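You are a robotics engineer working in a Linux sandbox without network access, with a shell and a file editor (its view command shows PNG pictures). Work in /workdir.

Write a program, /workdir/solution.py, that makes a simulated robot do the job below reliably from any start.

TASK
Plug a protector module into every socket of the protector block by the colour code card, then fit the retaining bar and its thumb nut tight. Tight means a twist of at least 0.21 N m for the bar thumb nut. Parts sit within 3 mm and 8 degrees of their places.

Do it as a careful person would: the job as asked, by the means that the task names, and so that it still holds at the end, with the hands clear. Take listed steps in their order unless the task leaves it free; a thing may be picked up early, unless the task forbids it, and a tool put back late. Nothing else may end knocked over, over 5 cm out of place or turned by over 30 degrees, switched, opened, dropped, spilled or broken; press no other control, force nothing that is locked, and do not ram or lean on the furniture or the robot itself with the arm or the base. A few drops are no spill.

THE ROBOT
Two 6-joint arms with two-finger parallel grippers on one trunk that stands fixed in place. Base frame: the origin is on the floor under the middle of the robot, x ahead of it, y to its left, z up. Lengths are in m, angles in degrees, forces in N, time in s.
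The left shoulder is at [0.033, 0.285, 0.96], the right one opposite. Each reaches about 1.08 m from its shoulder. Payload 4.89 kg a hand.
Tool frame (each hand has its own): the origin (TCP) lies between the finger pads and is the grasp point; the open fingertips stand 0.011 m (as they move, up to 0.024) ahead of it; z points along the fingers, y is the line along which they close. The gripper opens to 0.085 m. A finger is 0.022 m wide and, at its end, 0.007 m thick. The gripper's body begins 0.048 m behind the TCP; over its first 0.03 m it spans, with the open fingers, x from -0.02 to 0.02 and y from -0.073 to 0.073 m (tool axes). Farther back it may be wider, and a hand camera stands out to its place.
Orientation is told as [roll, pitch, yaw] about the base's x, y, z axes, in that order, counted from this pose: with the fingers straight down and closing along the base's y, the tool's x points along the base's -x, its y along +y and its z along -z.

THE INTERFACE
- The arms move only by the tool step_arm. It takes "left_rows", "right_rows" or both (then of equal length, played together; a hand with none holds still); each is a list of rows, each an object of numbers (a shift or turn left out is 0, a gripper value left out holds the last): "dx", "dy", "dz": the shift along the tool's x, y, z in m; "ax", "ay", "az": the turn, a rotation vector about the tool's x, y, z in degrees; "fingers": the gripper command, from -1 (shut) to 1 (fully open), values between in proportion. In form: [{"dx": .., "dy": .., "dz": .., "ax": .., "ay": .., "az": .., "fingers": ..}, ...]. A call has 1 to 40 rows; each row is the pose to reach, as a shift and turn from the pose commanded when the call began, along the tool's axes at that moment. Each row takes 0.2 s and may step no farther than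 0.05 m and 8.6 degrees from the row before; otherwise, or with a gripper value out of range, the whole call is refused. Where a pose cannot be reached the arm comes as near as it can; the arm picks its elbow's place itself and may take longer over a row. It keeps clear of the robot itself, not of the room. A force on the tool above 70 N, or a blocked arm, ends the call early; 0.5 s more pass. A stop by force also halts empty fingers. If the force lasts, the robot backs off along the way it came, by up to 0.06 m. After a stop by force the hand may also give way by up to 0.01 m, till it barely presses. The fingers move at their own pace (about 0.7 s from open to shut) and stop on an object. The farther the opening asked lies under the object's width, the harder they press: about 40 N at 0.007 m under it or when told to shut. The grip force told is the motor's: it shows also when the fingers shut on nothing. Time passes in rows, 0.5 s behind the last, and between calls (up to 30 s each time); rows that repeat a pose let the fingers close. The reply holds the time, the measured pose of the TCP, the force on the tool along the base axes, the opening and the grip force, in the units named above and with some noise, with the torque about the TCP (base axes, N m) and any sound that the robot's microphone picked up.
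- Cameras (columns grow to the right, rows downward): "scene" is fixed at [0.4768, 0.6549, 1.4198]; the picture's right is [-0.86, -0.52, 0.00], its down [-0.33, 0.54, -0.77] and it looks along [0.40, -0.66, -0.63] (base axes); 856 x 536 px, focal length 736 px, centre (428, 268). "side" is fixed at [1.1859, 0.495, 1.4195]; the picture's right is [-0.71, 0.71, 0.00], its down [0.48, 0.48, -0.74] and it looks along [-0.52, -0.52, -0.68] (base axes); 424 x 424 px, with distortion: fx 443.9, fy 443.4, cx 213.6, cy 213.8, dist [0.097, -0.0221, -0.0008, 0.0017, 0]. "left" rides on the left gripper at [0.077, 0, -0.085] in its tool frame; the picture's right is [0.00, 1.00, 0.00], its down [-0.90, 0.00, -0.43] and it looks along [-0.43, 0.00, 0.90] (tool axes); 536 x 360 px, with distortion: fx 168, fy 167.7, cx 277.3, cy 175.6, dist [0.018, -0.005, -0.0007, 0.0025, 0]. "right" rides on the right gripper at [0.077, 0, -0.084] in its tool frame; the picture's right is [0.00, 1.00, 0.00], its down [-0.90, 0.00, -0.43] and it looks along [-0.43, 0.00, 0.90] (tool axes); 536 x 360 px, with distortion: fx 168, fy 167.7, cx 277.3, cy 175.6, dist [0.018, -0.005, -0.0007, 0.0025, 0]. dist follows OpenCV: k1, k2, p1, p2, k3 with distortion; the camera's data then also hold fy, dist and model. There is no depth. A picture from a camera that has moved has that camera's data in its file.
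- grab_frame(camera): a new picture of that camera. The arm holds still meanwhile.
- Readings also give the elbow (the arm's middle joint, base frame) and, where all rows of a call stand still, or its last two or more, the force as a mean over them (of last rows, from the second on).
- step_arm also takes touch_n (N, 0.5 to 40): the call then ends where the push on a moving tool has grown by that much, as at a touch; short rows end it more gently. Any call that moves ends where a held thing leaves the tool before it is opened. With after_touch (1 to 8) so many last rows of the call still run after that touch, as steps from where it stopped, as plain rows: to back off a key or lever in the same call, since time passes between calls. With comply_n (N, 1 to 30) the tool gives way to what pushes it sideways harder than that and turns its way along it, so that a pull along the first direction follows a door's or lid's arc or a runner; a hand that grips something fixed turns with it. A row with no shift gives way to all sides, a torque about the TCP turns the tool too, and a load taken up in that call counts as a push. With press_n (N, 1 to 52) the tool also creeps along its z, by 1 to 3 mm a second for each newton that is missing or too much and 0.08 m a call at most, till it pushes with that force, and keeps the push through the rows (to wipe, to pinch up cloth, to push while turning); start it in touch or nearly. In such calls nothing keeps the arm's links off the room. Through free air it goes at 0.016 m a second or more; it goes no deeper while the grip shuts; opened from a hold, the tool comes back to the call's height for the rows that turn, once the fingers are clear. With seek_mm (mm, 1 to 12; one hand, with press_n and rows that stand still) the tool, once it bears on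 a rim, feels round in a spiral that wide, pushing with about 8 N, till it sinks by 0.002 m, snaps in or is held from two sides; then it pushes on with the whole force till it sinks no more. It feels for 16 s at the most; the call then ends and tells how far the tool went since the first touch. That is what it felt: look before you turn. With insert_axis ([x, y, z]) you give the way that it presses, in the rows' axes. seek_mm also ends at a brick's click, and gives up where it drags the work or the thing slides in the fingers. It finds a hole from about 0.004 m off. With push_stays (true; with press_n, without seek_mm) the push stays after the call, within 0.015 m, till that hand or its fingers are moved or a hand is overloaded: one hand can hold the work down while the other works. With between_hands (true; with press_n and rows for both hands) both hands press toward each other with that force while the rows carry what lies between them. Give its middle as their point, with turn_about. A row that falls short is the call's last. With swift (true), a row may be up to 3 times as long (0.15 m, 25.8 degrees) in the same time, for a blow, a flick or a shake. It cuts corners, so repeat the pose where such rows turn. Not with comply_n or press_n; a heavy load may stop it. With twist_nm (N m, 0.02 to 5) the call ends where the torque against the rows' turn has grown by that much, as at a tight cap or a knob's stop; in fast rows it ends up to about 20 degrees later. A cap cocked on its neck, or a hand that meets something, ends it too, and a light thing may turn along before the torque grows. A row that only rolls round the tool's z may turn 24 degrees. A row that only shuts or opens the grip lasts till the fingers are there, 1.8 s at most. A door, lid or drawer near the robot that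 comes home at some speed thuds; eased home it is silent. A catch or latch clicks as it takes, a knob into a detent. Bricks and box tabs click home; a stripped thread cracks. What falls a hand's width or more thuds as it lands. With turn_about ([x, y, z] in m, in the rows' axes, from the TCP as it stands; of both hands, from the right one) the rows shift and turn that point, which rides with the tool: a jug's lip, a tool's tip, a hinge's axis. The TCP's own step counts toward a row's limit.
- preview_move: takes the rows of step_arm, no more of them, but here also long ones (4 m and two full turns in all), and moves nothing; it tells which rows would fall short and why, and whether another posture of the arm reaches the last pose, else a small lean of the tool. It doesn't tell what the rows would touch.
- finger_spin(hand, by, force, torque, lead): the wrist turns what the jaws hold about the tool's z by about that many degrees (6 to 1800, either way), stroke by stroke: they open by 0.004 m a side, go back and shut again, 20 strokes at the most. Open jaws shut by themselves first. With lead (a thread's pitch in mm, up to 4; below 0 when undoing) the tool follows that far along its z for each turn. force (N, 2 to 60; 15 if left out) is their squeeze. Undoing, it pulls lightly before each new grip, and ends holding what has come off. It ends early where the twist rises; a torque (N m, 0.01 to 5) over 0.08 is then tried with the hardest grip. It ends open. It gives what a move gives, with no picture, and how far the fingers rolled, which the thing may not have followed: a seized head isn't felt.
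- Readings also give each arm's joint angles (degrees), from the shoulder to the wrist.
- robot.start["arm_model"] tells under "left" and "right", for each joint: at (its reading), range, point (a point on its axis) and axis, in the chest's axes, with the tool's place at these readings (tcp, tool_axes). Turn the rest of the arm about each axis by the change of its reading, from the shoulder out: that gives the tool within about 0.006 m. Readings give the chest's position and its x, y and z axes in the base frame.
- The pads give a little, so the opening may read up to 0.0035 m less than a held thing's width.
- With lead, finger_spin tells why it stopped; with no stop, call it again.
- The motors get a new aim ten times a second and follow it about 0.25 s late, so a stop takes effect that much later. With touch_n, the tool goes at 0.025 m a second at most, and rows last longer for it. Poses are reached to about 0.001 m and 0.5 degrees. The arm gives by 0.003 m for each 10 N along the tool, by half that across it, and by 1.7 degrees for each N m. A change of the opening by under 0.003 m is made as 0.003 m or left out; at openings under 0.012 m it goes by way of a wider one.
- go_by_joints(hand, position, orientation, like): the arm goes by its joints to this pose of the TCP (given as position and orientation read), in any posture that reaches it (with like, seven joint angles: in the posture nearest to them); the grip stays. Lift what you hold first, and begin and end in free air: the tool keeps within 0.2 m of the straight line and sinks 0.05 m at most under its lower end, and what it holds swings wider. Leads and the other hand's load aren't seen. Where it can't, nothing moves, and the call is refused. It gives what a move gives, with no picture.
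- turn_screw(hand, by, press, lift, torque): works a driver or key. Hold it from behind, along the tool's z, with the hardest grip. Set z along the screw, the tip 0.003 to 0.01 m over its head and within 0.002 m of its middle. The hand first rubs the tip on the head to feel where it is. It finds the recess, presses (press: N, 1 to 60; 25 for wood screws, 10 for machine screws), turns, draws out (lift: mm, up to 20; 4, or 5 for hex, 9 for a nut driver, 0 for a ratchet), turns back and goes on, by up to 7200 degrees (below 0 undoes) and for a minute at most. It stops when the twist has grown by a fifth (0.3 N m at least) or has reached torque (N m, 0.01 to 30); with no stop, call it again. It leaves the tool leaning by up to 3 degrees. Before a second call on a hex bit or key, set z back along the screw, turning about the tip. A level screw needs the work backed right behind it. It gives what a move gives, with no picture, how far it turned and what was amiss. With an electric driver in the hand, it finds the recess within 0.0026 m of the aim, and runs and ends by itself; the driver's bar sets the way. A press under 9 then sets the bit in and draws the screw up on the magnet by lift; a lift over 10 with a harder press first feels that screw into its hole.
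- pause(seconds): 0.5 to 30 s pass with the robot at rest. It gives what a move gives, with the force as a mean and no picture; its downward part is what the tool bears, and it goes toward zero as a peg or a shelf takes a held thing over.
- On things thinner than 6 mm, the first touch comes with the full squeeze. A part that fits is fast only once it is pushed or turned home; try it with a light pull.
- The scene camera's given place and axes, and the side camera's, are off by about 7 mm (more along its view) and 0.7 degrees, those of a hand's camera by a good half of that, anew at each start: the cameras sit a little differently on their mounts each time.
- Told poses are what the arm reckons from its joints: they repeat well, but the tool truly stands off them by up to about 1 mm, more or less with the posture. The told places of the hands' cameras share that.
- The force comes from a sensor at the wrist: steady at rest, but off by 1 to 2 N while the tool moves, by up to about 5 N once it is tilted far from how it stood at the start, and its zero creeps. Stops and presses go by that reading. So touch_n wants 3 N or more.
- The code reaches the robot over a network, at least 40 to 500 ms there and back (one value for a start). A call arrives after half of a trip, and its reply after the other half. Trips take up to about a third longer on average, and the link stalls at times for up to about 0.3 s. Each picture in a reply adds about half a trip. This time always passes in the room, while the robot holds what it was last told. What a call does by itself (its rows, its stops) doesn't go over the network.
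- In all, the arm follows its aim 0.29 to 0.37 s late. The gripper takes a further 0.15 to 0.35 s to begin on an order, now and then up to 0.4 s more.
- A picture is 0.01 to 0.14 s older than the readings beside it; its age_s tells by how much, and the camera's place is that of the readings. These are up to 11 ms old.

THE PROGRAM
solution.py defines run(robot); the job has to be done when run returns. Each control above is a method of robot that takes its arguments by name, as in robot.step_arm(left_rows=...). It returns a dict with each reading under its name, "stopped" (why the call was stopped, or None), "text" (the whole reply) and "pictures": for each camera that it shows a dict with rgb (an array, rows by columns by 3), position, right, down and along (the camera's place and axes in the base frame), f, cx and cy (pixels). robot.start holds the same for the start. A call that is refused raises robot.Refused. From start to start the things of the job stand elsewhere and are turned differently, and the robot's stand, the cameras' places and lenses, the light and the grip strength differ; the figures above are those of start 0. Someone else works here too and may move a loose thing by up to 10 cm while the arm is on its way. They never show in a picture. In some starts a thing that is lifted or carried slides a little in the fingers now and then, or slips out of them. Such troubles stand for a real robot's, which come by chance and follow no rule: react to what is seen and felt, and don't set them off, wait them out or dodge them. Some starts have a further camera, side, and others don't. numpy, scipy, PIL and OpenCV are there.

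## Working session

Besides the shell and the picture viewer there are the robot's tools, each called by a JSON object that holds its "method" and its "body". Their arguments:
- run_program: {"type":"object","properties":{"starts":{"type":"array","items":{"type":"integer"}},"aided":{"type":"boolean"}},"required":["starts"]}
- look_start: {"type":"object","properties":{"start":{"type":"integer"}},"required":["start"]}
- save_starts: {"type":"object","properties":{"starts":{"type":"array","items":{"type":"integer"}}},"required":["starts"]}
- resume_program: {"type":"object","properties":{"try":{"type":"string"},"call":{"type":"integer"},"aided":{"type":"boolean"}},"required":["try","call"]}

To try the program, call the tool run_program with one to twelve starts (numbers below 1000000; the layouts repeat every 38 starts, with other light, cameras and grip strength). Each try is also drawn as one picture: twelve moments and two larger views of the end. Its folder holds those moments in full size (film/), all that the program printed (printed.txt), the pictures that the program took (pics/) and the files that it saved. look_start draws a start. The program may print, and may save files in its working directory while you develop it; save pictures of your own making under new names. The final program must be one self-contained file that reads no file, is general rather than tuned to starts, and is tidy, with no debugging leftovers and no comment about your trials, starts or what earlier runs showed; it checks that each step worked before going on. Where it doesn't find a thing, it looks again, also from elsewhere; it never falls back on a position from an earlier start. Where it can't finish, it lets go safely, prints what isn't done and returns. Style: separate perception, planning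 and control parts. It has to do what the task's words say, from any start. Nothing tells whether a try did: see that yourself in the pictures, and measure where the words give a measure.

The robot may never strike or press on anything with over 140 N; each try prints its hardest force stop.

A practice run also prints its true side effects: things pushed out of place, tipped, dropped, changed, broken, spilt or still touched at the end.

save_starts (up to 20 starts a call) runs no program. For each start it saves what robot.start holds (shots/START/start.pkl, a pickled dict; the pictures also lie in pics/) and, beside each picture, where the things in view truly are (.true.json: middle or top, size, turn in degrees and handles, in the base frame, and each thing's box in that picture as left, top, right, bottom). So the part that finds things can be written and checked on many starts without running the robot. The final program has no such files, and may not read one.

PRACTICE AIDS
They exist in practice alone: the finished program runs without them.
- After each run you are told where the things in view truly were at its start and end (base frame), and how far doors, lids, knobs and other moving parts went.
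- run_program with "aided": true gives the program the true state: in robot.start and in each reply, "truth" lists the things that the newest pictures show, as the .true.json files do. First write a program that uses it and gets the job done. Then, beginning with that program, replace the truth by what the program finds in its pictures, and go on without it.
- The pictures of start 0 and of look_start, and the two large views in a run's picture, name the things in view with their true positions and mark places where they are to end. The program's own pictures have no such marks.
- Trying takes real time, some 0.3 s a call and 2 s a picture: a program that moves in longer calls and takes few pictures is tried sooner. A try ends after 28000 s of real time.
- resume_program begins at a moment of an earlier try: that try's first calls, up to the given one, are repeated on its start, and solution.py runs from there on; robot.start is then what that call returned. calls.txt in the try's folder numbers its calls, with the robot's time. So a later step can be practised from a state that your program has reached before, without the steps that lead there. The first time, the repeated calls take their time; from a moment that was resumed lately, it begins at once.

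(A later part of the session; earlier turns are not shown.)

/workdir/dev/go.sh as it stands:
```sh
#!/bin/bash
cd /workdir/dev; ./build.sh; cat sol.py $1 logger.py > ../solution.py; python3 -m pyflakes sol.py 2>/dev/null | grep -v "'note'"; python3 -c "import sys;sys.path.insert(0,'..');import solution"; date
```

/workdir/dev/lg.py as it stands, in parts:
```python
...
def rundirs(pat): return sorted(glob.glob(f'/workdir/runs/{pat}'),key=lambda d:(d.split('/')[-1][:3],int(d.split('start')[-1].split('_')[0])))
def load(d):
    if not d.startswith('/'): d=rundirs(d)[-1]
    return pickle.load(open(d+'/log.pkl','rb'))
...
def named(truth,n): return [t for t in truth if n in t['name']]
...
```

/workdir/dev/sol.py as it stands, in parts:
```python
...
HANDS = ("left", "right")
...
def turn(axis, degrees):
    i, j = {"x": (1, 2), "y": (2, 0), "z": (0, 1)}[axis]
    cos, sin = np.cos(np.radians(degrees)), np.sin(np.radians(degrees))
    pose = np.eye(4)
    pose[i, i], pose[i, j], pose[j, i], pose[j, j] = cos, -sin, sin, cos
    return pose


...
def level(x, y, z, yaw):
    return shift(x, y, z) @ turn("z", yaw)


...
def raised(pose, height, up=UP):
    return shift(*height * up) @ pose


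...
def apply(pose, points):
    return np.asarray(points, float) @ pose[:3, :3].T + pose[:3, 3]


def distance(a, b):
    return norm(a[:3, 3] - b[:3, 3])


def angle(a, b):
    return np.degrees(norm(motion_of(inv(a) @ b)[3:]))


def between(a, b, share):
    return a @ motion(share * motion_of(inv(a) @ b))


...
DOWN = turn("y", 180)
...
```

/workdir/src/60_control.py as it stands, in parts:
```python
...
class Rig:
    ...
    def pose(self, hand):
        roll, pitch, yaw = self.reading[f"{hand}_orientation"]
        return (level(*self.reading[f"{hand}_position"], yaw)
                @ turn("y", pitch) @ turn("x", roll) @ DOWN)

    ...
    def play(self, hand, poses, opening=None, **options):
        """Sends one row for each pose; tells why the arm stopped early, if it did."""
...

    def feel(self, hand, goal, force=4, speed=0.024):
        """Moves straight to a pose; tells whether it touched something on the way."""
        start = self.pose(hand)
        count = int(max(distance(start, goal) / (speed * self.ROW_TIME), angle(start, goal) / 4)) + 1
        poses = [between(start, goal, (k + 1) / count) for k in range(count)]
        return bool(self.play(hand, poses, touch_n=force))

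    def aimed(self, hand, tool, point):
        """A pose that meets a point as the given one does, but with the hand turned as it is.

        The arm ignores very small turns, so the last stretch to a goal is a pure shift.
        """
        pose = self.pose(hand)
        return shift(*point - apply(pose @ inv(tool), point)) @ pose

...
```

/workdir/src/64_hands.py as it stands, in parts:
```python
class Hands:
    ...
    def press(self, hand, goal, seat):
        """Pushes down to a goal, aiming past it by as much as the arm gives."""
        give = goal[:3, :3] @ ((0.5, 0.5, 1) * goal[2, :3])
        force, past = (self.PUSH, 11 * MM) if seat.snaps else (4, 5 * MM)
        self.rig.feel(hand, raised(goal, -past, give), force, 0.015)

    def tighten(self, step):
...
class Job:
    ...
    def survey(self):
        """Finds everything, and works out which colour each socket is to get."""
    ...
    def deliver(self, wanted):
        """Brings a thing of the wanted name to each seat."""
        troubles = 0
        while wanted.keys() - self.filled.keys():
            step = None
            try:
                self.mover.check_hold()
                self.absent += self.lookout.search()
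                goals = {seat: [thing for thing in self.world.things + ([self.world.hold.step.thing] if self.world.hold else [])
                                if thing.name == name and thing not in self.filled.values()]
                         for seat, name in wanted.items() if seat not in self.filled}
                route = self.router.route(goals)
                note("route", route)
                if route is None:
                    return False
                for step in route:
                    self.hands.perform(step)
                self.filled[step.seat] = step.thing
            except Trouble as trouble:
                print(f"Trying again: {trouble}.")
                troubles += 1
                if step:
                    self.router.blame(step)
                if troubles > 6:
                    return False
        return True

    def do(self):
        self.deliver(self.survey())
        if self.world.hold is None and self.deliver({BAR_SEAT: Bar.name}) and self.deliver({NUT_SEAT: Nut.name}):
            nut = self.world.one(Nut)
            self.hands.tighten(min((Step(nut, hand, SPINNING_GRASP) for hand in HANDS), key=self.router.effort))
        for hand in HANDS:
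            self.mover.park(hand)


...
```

```bash
cd /workdir; cat runs/010_start1/out.txt | cut -c1-200; echo; grep -v "confirm module holder\|closed in\|took" runs/010_start20/out.txt | cut -c1-200
```

```text
   #9 t20 labels VDVASVAVSDVD 0.25
   #26 t55 surveyed bench 0.7399 
      protector block err(0.6 -0.0 -0.1 -0.1° tilt 0) 
      colour code card  
      module holder  
      retaining bar err(1.4 0.1 -0.1 -0.3° tilt 0) 
      thumb nut err(0.6 -0.9 0.4 -56.0° tilt 0) 
      black module err(0.4 0.1 -0.1 -0.9° tilt 90) 
      black module err(0.7 -0.2 -0.1 1.4° tilt 90) 
      green module err(1.3 -0.5 -0.1 -1.5° tilt 90) 
      black module err(-0.2 -0.7 -0.1 0.1° tilt 90) 
      blue module err(1.7 -0.4 -0.1 -1.9° tilt 90) 
      bar's rest  absent []
 #26 t55 route black module [ 0.74 -0.22  0.75] R:handle>S11
   #28 t67 confirm module holder 0.83/518 moved [0.3 0.1 0.  0.  0.  0.1] err(0.5 -0.6 -0.1 0.0° tilt 0)
   #28 t67 confirm black module 0.89/39 moved [ 0.   0.1  0.   0.   0.  -2. ] err(0.4 -0.8 0.4 -1.9° tilt 0)
   #31 t73 closed in black module 0.5
   #32 t75 took black module -0.2 err(0.4 -0.8 -0.6 0.1° tilt 0)
   #35 t79 confirm protector block 0.90/286 moved [-0.1 -0.3  0.   0.   0.  -0.1] err(0.3 0.0 -0.1 -0.1° tilt 0)
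   #35 t79 held black module 0.93/24 moved [ 0.6  0.   0.   0.  -0.5 -0. ] err(0.8 -0.7 0.1 -0.0° tilt 0)
   #37 t84 sunk black module 0.5 snap err(0.5 -0.4 0.9 0.0° tilt 0)
Trying again: the right hand did not get through (it fell short).
 #39 t88 route blue module [ 0.78 -0.26  0.75] R:handle>S12
   #41 t91 confirm module holder 0.85/552 moved [-0.1  0.1  0.   0.   0.  -0.1] err(0.6 -0.5 -0.1 -0.1° tilt 0)
   #41 t91 confirm blue module 0.72/43 moved [0.8 0.2 0.  0.  0.  0. ] err(0.7 -1.6 0.4 -0.1° tilt 0)
   #44 t97 closed in blue module 0.2
   #45 t98 took blue module -0.2 err(0.7 -1.6 0.4 -0.1° tilt 0)
   #48 t103 confirm protector block 0.86/302 moved [0.  0.1 0.  0.  0.  0. ] err(0.4 0.0 -0.1 -0.1° tilt 0)
   #48 t103 held blue module 0.75/25 moved [-1.8 -0.   1.8 -0.  -0.3 -0. ] err(0.6 0.2 2.1 0.0° tilt 0)
   #50 t108 sunk blue module 0.5 snap err(0.9 -1.4 0.9 -0.5° tilt 0)
Trying again: the right hand did not get through (it fell short).
 #52 t112 route black module [0.76 0.   0.76] L:handle>S8
   #55 t120 confirm protector block 0.82/354 moved [-0.3 -1.   0.   0.   0.   0.2] err(-0.6 0.3 -0.1 0.1° tilt 0)
   #55 t120 confirm black module 0.73/51 moved [-0.1  0.1  0.   0.   0.   0.2] err(-0.4 0.4 -0.6 0.3° tilt 0)
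   #58 t126 closed in black module -1.2
   #59 t127 took black module 0.1 err(-0.4 0.4 -0.6 0.3° tilt 1)
   #60 >perform>pick>withdraw>glide>follow>play None {'heard': 'pop'}
   #62 t131 confirm protector block 0.81/179 moved [-0.5 -1.1  0.   0.   0.  -0.6] err(-0.7 0.8 -0.1 -0.5° tilt 0)
   #62 t131 held black module 0.89/21 moved [ 1.  -0.  -0.5  0.  -0.6 -0. ] err(-0.8 -0.8 -1.7 -0.2° tilt 0)
   #64 t136 sunk black module -1.1 snap err(-0.6 0.7 -0.7 -0.2° tilt 0)
Trying again: the left hand did not get through (it fell short).
 #66 t140 route black module [0.76 0.11 0.76] L:handle>S1
   #68 t142 confirm protector block 0.81/292 moved [0.1 0.1 0.  0.  0.  0. ] err(-0.5 0.7 -0.1 -0.4° tilt 0)
   #68 t142 confirm black module 0.95/49 moved [-0.1  0.2  0.   0.  -0.   0.7] err(-0.9 1.0 0.4 0.3° tilt 0)
   #71 t148 closed in black module -1.2
   #72 t149 took black module 0.1 err(-0.9 1.0 -0.6 0.3° tilt 0)
   #73 >perform>pick>withdraw>glide>follow>play None {'heard': 'pop'}
   #75 t153 confirm protector block 0.74/136 moved [-0.2 -0.2  0.   0.   0.   0.1] err(-0.7 0.9 -0.1 -0.3° tilt 0)
   #75 t153 held black module 0.88/21 moved [ 2.2  0.  -1.3  0.  -0.9 -0. ] err(0.1 -1.3 -1.8 -0.3° tilt 1)
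   #77 t158 sunk black module -1.2 snap err(0.1 1.0 -0.8 -0.3° tilt 0)
Trying again: the left hand did not get through (it fell short).
 #79 t162 route black module [ 0.78 -0.14  0.75] R:handle>S11
   #82 t170 confirm module holder 0.86/516 moved [-0.2  0.1  0.   0.   0.  -0. ] err(0.7 -0.2 -0.1 -0.1° tilt 0)
   #82 t170 confirm black module 0.94/43 moved [-0.2 -0.1  0.   0.   0.   0.3] err(1.0 0.1 0.4 0.2° tilt 0)
   #85 t175 closed in black module 0.2
   #86 t177 took black module -0.2 err(1.0 0.1 -0.6 0.2° tilt 0)
   #89 t181 confirm protector block 0.84/207 moved [0.7 1.  0.  0.  0.  0.1] err(0.3 0.2 -0.1 -0.2° tilt 0)
   #89 t181 held black module 0.87/22 moved [ 0.7  0.  -0.9  0.   0.9  0. ] err(0.4 1.2 -0.8 -0.4° tilt 0)
   #91 t186 sunk black module 0.5 snap err(0.6 0.4 0.9 -0.4° tilt 0)
Trying again: the right hand did not get through (it fell short).
 #93 t190 route blue module [ 0.76 -0.03  0.76] L:handle>S2
   #96 t199 confirm protector block 0.82/326 moved [-0.5 -1.   0.   0.   0.   0.1] err(-0.7 0.7 -0.1 -0.1° tilt 0)
   #96 t199 confirm blue module 0.74/49 moved [ 0.1  0.   0.   0.  -0.  -0.1] err(-0.8 0.6 -0.6 0.7° tilt 0)
   #99 t205 closed in blue module -1.3
   #100 t206 took blue module 0.1 err(-0.8 0.6 -0.6 -0.3° tilt 0)
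   #101 >perform>pick>withdraw>glide>follow>play None {'heard': 'pop'}
   #103 t210 confirm protector block 0.68/211 moved [-0.5 -0.   0.   0.   0.  -0.2] err(0.3 1.2 -0.1 -0.4° tilt 0)
   #103 t210 held blue module 0.71/21 moved [ 0.2 -0.   0.2 -0.  -0.7  0. ] err(-0.1 0.5 -1.4 -0.1° tilt 0)
   #105 t215 sunk blue module -1.1 snap err(-0.4 0.7 -0.7 0.4° tilt 0)
Trying again: the left hand did not get through (it fell short).
 #107 t219 route blue module [ 0.83 -0.14  0.75] R:handle>S12
   #110 t227 confirm module holder 0.86/498 moved [-0.  -0.2  0.   0.   0.   0.1] err(0.5 -0.2 -0.1 0.0° tilt 0)
   #110 t227 confirm blue module 0.71/40 moved [-0.5 -0.3  0.   0.   0.  -1.1] err(0.1 0.5 0.4 -1.1° tilt 0)
   #113 t232 closed in blue module 0.5
   #114 t234 took blue module 0.1 err(0.1 0.5 -0.6 -0.1° tilt 0)
   #117 t238 confirm protector block 0.81/130 moved [ 0.9  0.8  0.   0.   0.  -0.2] err(1.1 0.3 -0.1 -0.5° tilt 0)
   #117 t238 held blue module 0.77/22 moved [-1.7  0.   2.3 -0.   3.5  0. ] err(0.7 -0.3 2.5 -0.4° tilt 1)
   #119 t243 sunk blue module 0.2 snap err(0.8 0.9 0.6 -0.4° tilt 0)
Trying again: the right hand did not get through (it fell short).
 #121 t247 route retaining bar [ 0.92 -0.2   0.75] R:end>block
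   #123 t252 confirm retaining bar 0.83/92 moved [-0.2  0.6  0.   0.   0.   0. ] err(0.9 -0.1 -0.1 -0.3° tilt 0)
   #125 t257 closed in retaining bar 0.2
   #126 t259 took retaining bar 0.6 err(-0.1 -0.1 -0.1 -0.3° tilt 0)
   #129 t264 confirm protector block 0.85/85 moved [ 0.6 -0.2  0.   0.   0.   0.1] err(0.9 -0.3 -0.1 -0.5° tilt 0)
   #129 t264 held retaining bar 0.57/75 moved [-0.1 -0.  -0.1 -0.  -0.3 -0. ] err(1.1 -0.5 0.3 -0.1° tilt 0)
   #131 t268 sunk retaining bar 0.4  err(1.5 -0.6 0.7 -0.6° tilt 1)
 #133 t272 route thumb nut [ 0.84 -0.35  0.74] R:head>block
   #135 t274 confirm thumb nut 0.84/75 moved [-0.5 -0.3  0.   0.   0.   0. ] err(0.1 -1.1 0.4 -56.0° tilt 0)
   #137 t279 closed in thumb nut 0.7
   #138 t280 took thumb nut -0.3 err(0.1 -1.1 -0.6 -56.0° tilt 0)
   #141 t286 confirm protector block 0.75/368 moved [-0.7 -0.2  0.   0.   0.   0. ] err(0.6 0.4 -0.1 -0.5° tilt 0)
   #141 t286 held thumb nut 0.68/50 moved [-0.9  0.   1.4 -0.  -1.2  0. ] err(0.4 0.9 1.3 19.4° tilt 0)
   #143 t290 sunk thumb nut 0.3  err(1.0 -0.1 -0.3 18.4° tilt 0)
   #148 t302 confirm protector block 0.71/484 moved [-0.4 -1.   0.   0.   0.   0.2] err(-0.3 0.9 -0.1 -0.3° tilt 0)
   #148 t302 confirm thumb nut 0.73/72 moved [-0.2  0.5  0.   0.  -0.   0. ] err(0.2 1.2 -0.6 18.7° tilt 0)
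   #150 t306 closed in thumb nut -0.1
   #151 t369 spun thumb nut None 900.0 0.832 err(0.2 1.2 2.4 16.7° tilt 0)
   #152 t432 spun thumb nut None 900.0 0.8296 err(0.2 1.2 4.4 15.7° tilt 0)
   #153 do>tighten the twist at the wrist rose to the torque asked for {}
   #153 t470 spun thumb nut the twist at the wrist rose to the torque asked for 371.0 0.8288 err(0.2 1.2 5.4 49.7° tilt 0)
real 865 cpu 24

   #9 t22 labels VDVASVAVSDVD 0.19
   #26 t63 surveyed bench 0.7402 
      protector block err(0.0 -0.2 0.2 0.1° tilt 0) 
      colour code card  
      module holder err(0.2 0.0 0.2 0.0° tilt 0) 
      retaining bar err(0.9 0.2 0.2 -0.4° tilt 0) 
      thumb nut err(0.5 -0.3 0.7 -22.0° tilt 0) 
      green module err(1.0 -0.2 0.2 -0.6° tilt 90) 
      blue module err(1.0 -0.1 0.2 0.9° tilt 90) 
      black module err(0.2 -0.1 0.2 0.7° tilt 90) 
      blue module err(0.7 0.7 0.2 -1.1° tilt 90) 
      bar's rest  absent []
 #26 t63 route black module [0.79 0.01 0.75] L:handle>S8
   #29 t80 confirm black module 0.92/40 moved [-0.1 -0.   0.   0.   0.   0. ] err(-0.7 -0.4 0.7 0.0° tilt 0)
   #36 t94 confirm protector block 0.84/165 moved [ 0.1 -0.6  0.   0.   0.  -0.1] err(-0.6 -0.3 0.2 -0.0° tilt 0)
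   #36 t94 held black module 0.90/22 moved [ 1.2 -0.  -0.7  0.   0.4  0. ] err(-0.4 -1.3 -1.1 0.3° tilt 0)
   #38 t101 sunk black module -0.9 snap err(-0.1 -0.5 -0.2 -0.2° tilt 0)
Trying again: the left hand did not get through (it fell short).
 #40 t105 route black module [0.81 0.26 0.76] L:handle>S11
   #42 t108 confirm protector block 0.82/248 moved [0.4 0.3 0.  0.  0.  0.1] err(-0.3 -0.7 0.2 0.0° tilt 0)
   #42 t108 confirm black module 0.93/50 moved [-0.5  0.1  0.   0.   0.   0.6] err(-0.2 -0.2 0.7 0.6° tilt 0)
   #47 >perform>pick>withdraw>glide>follow>play None {'heard': 'pop'}
   #49 t121 confirm protector block 0.89/281 moved [-0.  -0.4  0.   0.   0.  -0. ] err(-0.7 -0.6 0.2 0.0° tilt 0)
   #49 t121 held black module 0.91/22 moved [ 1.4  0.  -0.8 -0.   0.4  0. ] err(0.3 -1.2 -1.0 -0.1° tilt 0)
   #51 t127 sunk black module -1.0 snap err(-0.2 -0.4 -0.3 -0.1° tilt 0)
Trying again: the left hand did not get through (it fell short).
 #53 t132 route black module [0.81 0.15 0.76] L:handle>S1
   #55 t134 confirm protector block 0.90/310 moved [ 0.3 -0.1  0.   0.   0.   0.1] err(-0.8 -0.9 0.2 0.1° tilt 0)
   #55 t134 confirm black module 0.94/50 moved [-0.8  0.2  0.  -0.  -0.   0.5] err(-0.5 -0.2 0.7 0.7° tilt 0)
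   #60 >perform>pick>withdraw>glide>follow>play None {'heard': 'pop'}
   #62 t148 confirm protector block 0.80/119 moved [-0.9 -0.2  0.   0.   0.  -0.4] err(-0.0 -0.0 0.2 -0.3° tilt 0)
   #62 t148 held black module 0.87/22 moved [ 1.2  0.  -0.8  0.   0.8  0. ] err(-0.2 -1.8 -1.6 0.3° tilt 1)
   #64 t154 sunk black module -0.8 snap err(-0.1 -0.4 -0.1 -0.2° tilt 0)
Trying again: the left hand did not get through (it fell short).
 #66 t159 route black module [0.85 0.29 0.76] L:handle>S6
   #68 t161 confirm protector block 0.85/217 moved [0.3 0.  0.  0.  0.  0. ] err(0.0 -0.3 0.2 -0.3° tilt 0)
   #68 t161 confirm black module 0.93/50 moved [ 0.1 -0.   0.  -0.   0.   0.7] err(-0.6 -0.5 0.7 0.4° tilt 0)
   #73 >perform>pick>withdraw>glide>follow>play stopped in row 5 (left hand): the held thing left the tool; the commanded pose is now the measured one {}
Trying again: the black module slipped out of the left hand.
 #99 t297 route black module [0.83 0.01 0.75] L:handle>S8
   #101 t310 confirm black module 0.92/43 moved [-0.2 -0.1  0.   0.   0.   0.1] err(-0.4 -0.3 0.7 0.1° tilt 0)
   #108 t325 confirm protector block 0.74/168 moved [-0.1 -0.7  0.   0.   0.   0.3] err(-0.7 -0.3 0.2 0.1° tilt 0)
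   #108 t325 held black module 0.89/22 moved [ 1.3 -0.  -1.4  0.   0.1  0. ] err(-0.6 -0.8 -0.5 0.0° tilt 0)
   #110 t331 sunk black module 0.3 snap err(-0.3 0.0 1.0 0.1° tilt 0)
Trying again: the left hand did not get through (it fell short).
 #112 t336 route black module [0.81 0.26 0.76] L:handle>S11
   #114 t338 confirm protector block 0.80/251 moved [ 0.   0.3  0.   0.   0.  -0. ] err(-0.4 -0.3 0.2 0.1° tilt 0)
   #114 t338 confirm black module 0.92/50 moved [-1.2  0.1  0.  -0.   0.   0.5] err(-0.3 1.0 0.7 0.6° tilt 0)
   #119 >perform>pick>withdraw>glide>follow>play None {'heard': 'pop'}
   #121 t352 confirm protector block 0.85/283 moved [ 0.3 -0.8  0.   0.   0.  -0. ] err(-1.1 -0.5 0.2 0.0° tilt 0)
   #121 t352 held black module 0.90/20 moved [ 1.7 -0.  -0.4  0.   0.9 -0. ] err(-0.4 -1.4 -1.1 -0.4° tilt 0)
   #123 t358 sunk black module -0.4 snap err(-0.6 0.2 -0.7 0.1° tilt 1)
Trying again: the left hand did not get through (it fell short).
 #125 t362 route black module [0.81 0.15 0.76] L:handle>S1
   #127 t365 confirm protector block 0.87/307 moved [-0.1  0.3  0.   0.   0.   0. ] err(-0.8 -0.5 0.2 0.1° tilt 0)
   #127 t365 confirm black module 0.93/50 moved [-0.7  0.1  0.   0.  -0.   0.2] err(-0.7 0.2 -0.3 0.2° tilt 0)
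   #132 >perform>pick>withdraw>glide>follow>play None {'heard': 'pop'}
   #134 t379 confirm protector block 0.70/128 moved [-1.  -0.1  0.   0.   0.  -0.3] err(0.1 0.5 0.2 -0.2° tilt 0)
   #134 t379 held black module 0.77/20 moved [ 1.8 -0.  -1.  -0.   0.9  0. ] err(-0.1 -1.7 -1.6 0.1° tilt 0)
Trying again: the black module met something on its way down.
real 658 cpu 116
```

```bash
cd /workdir; for s in 9 19; do grep -v "confirm\|closed in\|took\|fell short\|'pop'" runs/010_start$s/out.txt | cut -c1-200; done
```

```text
   #9 t21 labels VDVASVAVSDVD 0.24
   #26 t59 surveyed bench 0.7404 
      protector block err(-0.4 0.3 0.4 0.1° tilt 0) 
      colour code card  
      module holder err(-0.5 0.7 0.4 0.1° tilt 0) 
      retaining bar err(-0.1 0.7 0.4 -0.1° tilt 0) 
      thumb nut err(-0.2 0.4 0.9 62.0° tilt 0) 
      green module err(0.4 0.5 0.4 1.4° tilt 90) 
      bar's rest  absent []
 #26 t59 route black module [0.74 0.   0.75] L:handle>S8
   #36 t85 held black module 0.93/22 moved [ 0.8 -0.  -0.1 -0.   0.5 -0. ] err(-0.7 -0.2 -0.2 0.1° tilt 0)
   #38 t90 sunk black module -0.8 snap err(-0.4 0.5 0.1 0.1° tilt 0)
 #40 t94 route black module [0.76 0.26 0.76] L:handle>S11
   #49 t108 held black module 0.93/24 moved [ 0.4  0.  -0.4 -0.   0.5  0. ] err(-0.3 -0.7 -0.6 0.2° tilt 1)
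   #51 t114 sunk black module -0.6 snap err(-0.5 -0.4 0.3 0.2° tilt 0)
 #53 t118 route black module [0.76 0.15 0.76] L:handle>S1
   #62 t132 held black module 0.92/22 moved [ 0.4 -0.  -0.2  0.   1.   0. ] err(-0.5 0.2 -0.4 0.3° tilt 0)
   #64 t138 sunk black module -0.5 snap err(-1.0 0.2 0.4 -0.3° tilt 0)
 #66 t142 route black module [0.8  0.29 0.76] L:handle>S6
   #75 t156 held black module 0.91/22 moved [ 0.6 -0.   0.1  0.  -0.3 -0. ] err(-0.3 0.0 -0.1 -0.0° tilt 0)
   #77 t162 sunk black module -0.7 snap err(-0.6 0.5 0.2 0.5° tilt 0)
 #79 t166 route red module [ 0.78 -0.04  0.75] L:handle>S7
   #88 t181 held red module 0.71/22 moved [-0.4 -0.   1.5  0.  -0.1 -0. ] err(-0.1 1.2 1.7 -0.1° tilt 0)
   #90 t187 sunk red module -0.6 snap err(-0.5 0.2 0.3 0.4° tilt 0)
 #92 t191 route blue module [0.82 0.   0.75] L:handle>S2
   #101 t207 held blue module 0.77/22 moved [ 0.2 -0.   1.3 -0.  -0.3 -0. ] err(-0.8 0.7 1.9 -0.2° tilt 0)
   #103 do>deliver>perform>place>press>feel>play stopped in row 9 (left hand): the force on the tool passed its limit at 70 N (the readings are from after the stop); the commanded pose is now the meas
   #103 t212 sunk blue module -0.5 snap err(-0.3 0.7 -0.6 0.3° tilt 0)
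 #105 t216 route blue module [ 0.78 -0.12  0.75] R:handle>S12
   #115 t236 held blue module 0.72/23 moved [-1.9  0.   2.9  0.   2.8  0. ] err(-0.1 -0.8 3.6 0.3° tilt 0)
   #117 t242 sunk blue module -0.2 snap err(-0.4 0.4 0.7 0.3° tilt 0)
 #119 t246 route blue module [0.76 0.12 0.76] L:handle>S12
   #129 t266 held blue module 0.72/22 moved [-0.3  0.   1.4 -0.  -0.5 -0. ] err(-0.2 0.7 1.3 0.5° tilt 0)
   #131 t272 sunk blue module -0.4 snap err(-0.3 0.6 0.5 0.4° tilt 0)
 #133 t276 route retaining bar [ 0.9  -0.04  0.75] R:end>block
   #142 t296 held retaining bar 0.61/75 moved [-0.  -0.  -1.8 -0.  -0.9 -0. ] err(-1.0 1.2 -1.2 0.3° tilt 0)
   #144 t301 sunk retaining bar 0.6  err(-0.9 1.3 -9.6 -0.1° tilt 5)
 #146 t304 route thumb nut [ 0.79 -0.2   0.74] L:head-20>block
   #155 t326 held thumb nut 0.72/61 moved [ 0.6 -0.  -0.3 -0.   0.2  0. ] err(-0.5 0.6 0.1 16.9° tilt 0)
   #157 t331 sunk thumb nut 3.3  err(-1.4 1.3 0.2 16.9° tilt 0)
   #158 do>deliver>perform>place>play stopped in row 3 (left hand): it sank and bears again, or is held from two sides; the commanded pose is now the measured one {}
   #159 t338 sunk thumb nut 0.1  err(-1.3 1.0 -0.0 16.6° tilt 0)
   #166 t416 spun thumb nut None 900.0 0.8334 err(-1.0 0.5 2.9 15.2° tilt 0)
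   #167 t483 spun thumb nut None 900.0 0.8325 err(-1.0 0.5 4.9 14.2° tilt 0)
   #168 do>tighten the twist at the wrist rose to the torque asked for {}
   #168 t523 spun thumb nut the twist at the wrist rose to the torque asked for 377.0 0.8327 err(-1.0 0.5 5.9 49.2° tilt 0)
real 935 cpu 18
   #9 t21 labels VDVASVAVSDVD 0.22
   #26 t56 surveyed bench 0.7402 
      protector block err(0.5 -0.9 0.2 0.3° tilt 0) 
      colour code card  
      module holder err(0.8 -0.9 0.2 0.1° tilt 0) 
      retaining bar err(0.9 0.1 0.2 0.0° tilt 0) 
      thumb nut err(1.4 -0.7 0.7 -48.0° tilt 0) 
      green module err(0.8 0.2 0.2 1.2° tilt 90) 
      green module err(1.7 -0.4 0.2 1.8° tilt 90) 
      black module err(1.0 -1.3 0.2 1.1° tilt 90) 
      bar's rest  absent []
 #26 t56 route black module [0.85 0.08 0.75] L:handle>S8
   #36 t84 held black module 0.91/21 moved [ 1.3  0.  -0.4  0.  -0.5  0. ] err(-0.3 -0.4 -0.6 0.4° tilt 1)
   #38 t90 sunk black module -0.1 snap err(0.3 0.1 0.7 0.0° tilt 0)
 #40 t94 route black module [0.86 0.3  0.76] L:handle>S11
   #49 t106 held black module 0.95/24 moved [ 0.8 -0.  -0.2  0.  -0.3 -0. ] err(0.3 -1.3 0.1 -0.0° tilt 0)
   #51 t111 sunk black module -0.3 snap err(0.0 -0.3 0.5 0.0° tilt 0)
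 #53 t115 route black module [0.86 0.2  0.76] L:handle>S1
   #62 t128 held black module 0.93/22 moved [ 1.   0.   0.4 -0.  -0.8 -0. ] err(-0.5 -0.4 0.6 0.5° tilt 0)
   #64 t133 sunk black module -0.5 snap err(-0.3 -0.1 0.3 0.0° tilt 0)
 #66 t138 route black module [0.9  0.34 0.76] L:handle>S6
   #75 t150 held black module 0.92/22 moved [-0.4  0.   0.3 -0.   1.  -0. ] err(0.3 -0.0 0.0 -0.6° tilt 1)
   #77 t155 sunk black module -0.4 snap err(-0.1 -0.8 0.4 0.5° tilt 0)
 #79 t160 route black module [0.84 0.04 0.75] L:handle>S8
   #87 rm>place>arrive>travel>glide>follow>play stopped in row 10 (left hand): the held thing left the tool; the commanded pose is now the measured one {}
Trying again: the black module slipped out of the left hand.
 #111 t294 route red module [0.88 0.03 0.75] L:handle-10>S7
   #121 t315 held red module 0.68/28 moved [-0.5  0.   1.3 -0.   0.5  0. ] err(0.2 0.5 1.2 0.1° tilt 1)
   #123 t320 sunk red module 7.9  err(-0.0 -0.2 -0.4 -0.4° tilt 1)
   #124 do>deliver>perform>place>play stopped in row 3 (left hand): it sank and bears again, or is held from two sides; the commanded pose is now the measured one {}
   #125 t333 sunk red module -0.2 snap err(-0.1 -0.7 -0.3 0.4° tilt 3)
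 #127 t337 route red module [0.86 0.34 0.76] L:handle-10>S4
   #136 t354 held red module 0.78/28 moved [-0.6 -0.   0.4 -0.   0.3  0. ] err(0.0 -0.5 0.5 0.6° tilt 2)
   #138 t360 sunk red module -0.4 snap err(0.4 -1.3 -0.7 -0.4° tilt 1)
 #140 t364 route None
real 676 cpu 116
```

```bash
cd /workdir; python3 - <<'EOF'
p='src/60_control.py';s=open(p).read()
a=s.index('    def feel(');b=s.index('    def aimed(')
s=s[:a]+'''    def feel(self, hand, goal, force=4, speed=0.024, then=()):
        """Moves straight to a pose; tells whether it touched something on the way."""
        start = self.pose(hand)
        count = int(max(distance(start, goal) / (speed * self.ROW_TIME), angle(start, goal) / 4)) + 1
        poses = [between(start, goal, (k + 1) / count) for k in range(count)]
        return bool(self.play(hand, [*poses, *then], touch_n=force))

'''+s[b:]
open(p,'w').write(s)
p='src/64_hands.py';s=open(p).read()
s=s.replace('''        self.rig.feel(hand, raised(goal, -past, give), force, 0.015)
''','''        beyond = raised(goal, -past, give)
        self.rig.feel(hand, beyond, force, 0.011, then=[beyond, beyond, goal, goal])
''')
s=s.replace("self.deliver(self.survey())\n        if self.world.hold is None and self","if self.deliver(self.survey()) and self")
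s=s.replace("troubles > 6","troubles > 8")
open(p,'w').write(s)
EOF
cat > dev/sl.py <<'EOF'
from lg import *
def tool(r,h):
    a,b,c=r[h+'_orientation'];return level(*r[h+'_position'],c)@turn('y',b)@turn('x',a)@DOWN
for d in rundirs(sys.argv[1]):
    L=load(d);last={};prev={};print(d[-12:])
    for e in L:
        if e['kind']=='start':
            prev={t['name']:t for t in e['start'].get('truth',[])};continue
        if e['kind']!='call' or not e['read'].get('truth'):continue
        r=e['read']
        for t in r['truth']:
            n=t['name']
            if 'protector module' in n: continue
            if n in prev and norm(np.array(t['centre'])-prev[n]['centre'])>.008 and min(norm(np.array(r[h+'_position'])-t['centre']) if r[h+'_finger_force']>10 else 1 for h in HANDS)>.13*(n in('retaining bar','bar thumb nut')): print('   MOVED #%d t%.0f'%(e['n'],r['time']),n,prev[n]['centre'],prev[n]['yaw'],t['centre'],t['yaw'],e['where'][-60:])
            prev[n]=t
        for h in HANDS:
            if r[h+'_finger_force']<10 or r[h+'_grip_width']<.003: last.pop(h,None);continue
            T=tool(r,h);C=[t for t in r['truth'] if t['name'] in('protector module','retaining bar','bar thumb nut')]
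            if r[h+'_grip_width']>.0283 and r[h+'_grip_width']<.035: C=named(C,'retaining')
            if not C: continue
            t=min(C,key=lambda t:norm(apply(T,(0,0,.028))-t['centre']));q=apply(inv(T),t['centre'])*1000
            if norm(q)>50 and 'retaining' not in t['name']: continue
            if h in last and norm(q-last[h][0])>1.7: print('   slide #%d t%.0f'%(e['n'],r['time']),h,t['name'],'w%.0f'%(r[h+'_grip_width']*1000),last[h][0].round(1),(q-last[h][0]).round(1),'tilt',last[h][1],t['tilt'],e['where'][-50:])
            last[h]=q,t['tilt']
EOF
dev/go.sh; cd dev; python3 sl.py '010*'
```

```text
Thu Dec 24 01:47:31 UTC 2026
s/010_start1
s/010_start9
   slide #144 t301 right retaining bar w28 [111.5   1.2  15.9] [ -1.1  -0.4 -10. ] tilt 0 5 do>deliver>perform>place>press>feel>play
   MOVED #145 t302 retaining bar [0.782, 0.204, 0.798] -90.0 [0.782, 0.205, 0.788] -90.0 do>deliver>perform>place>grip>play
/010_start19
/010_start20
   slide #107 t325 left protector module w7 [-0.2  0.6 29.1] [-0.6  0.   1.6] tilt 0 0 iver>perform>place>arrive>travel>glide>follow>play
```

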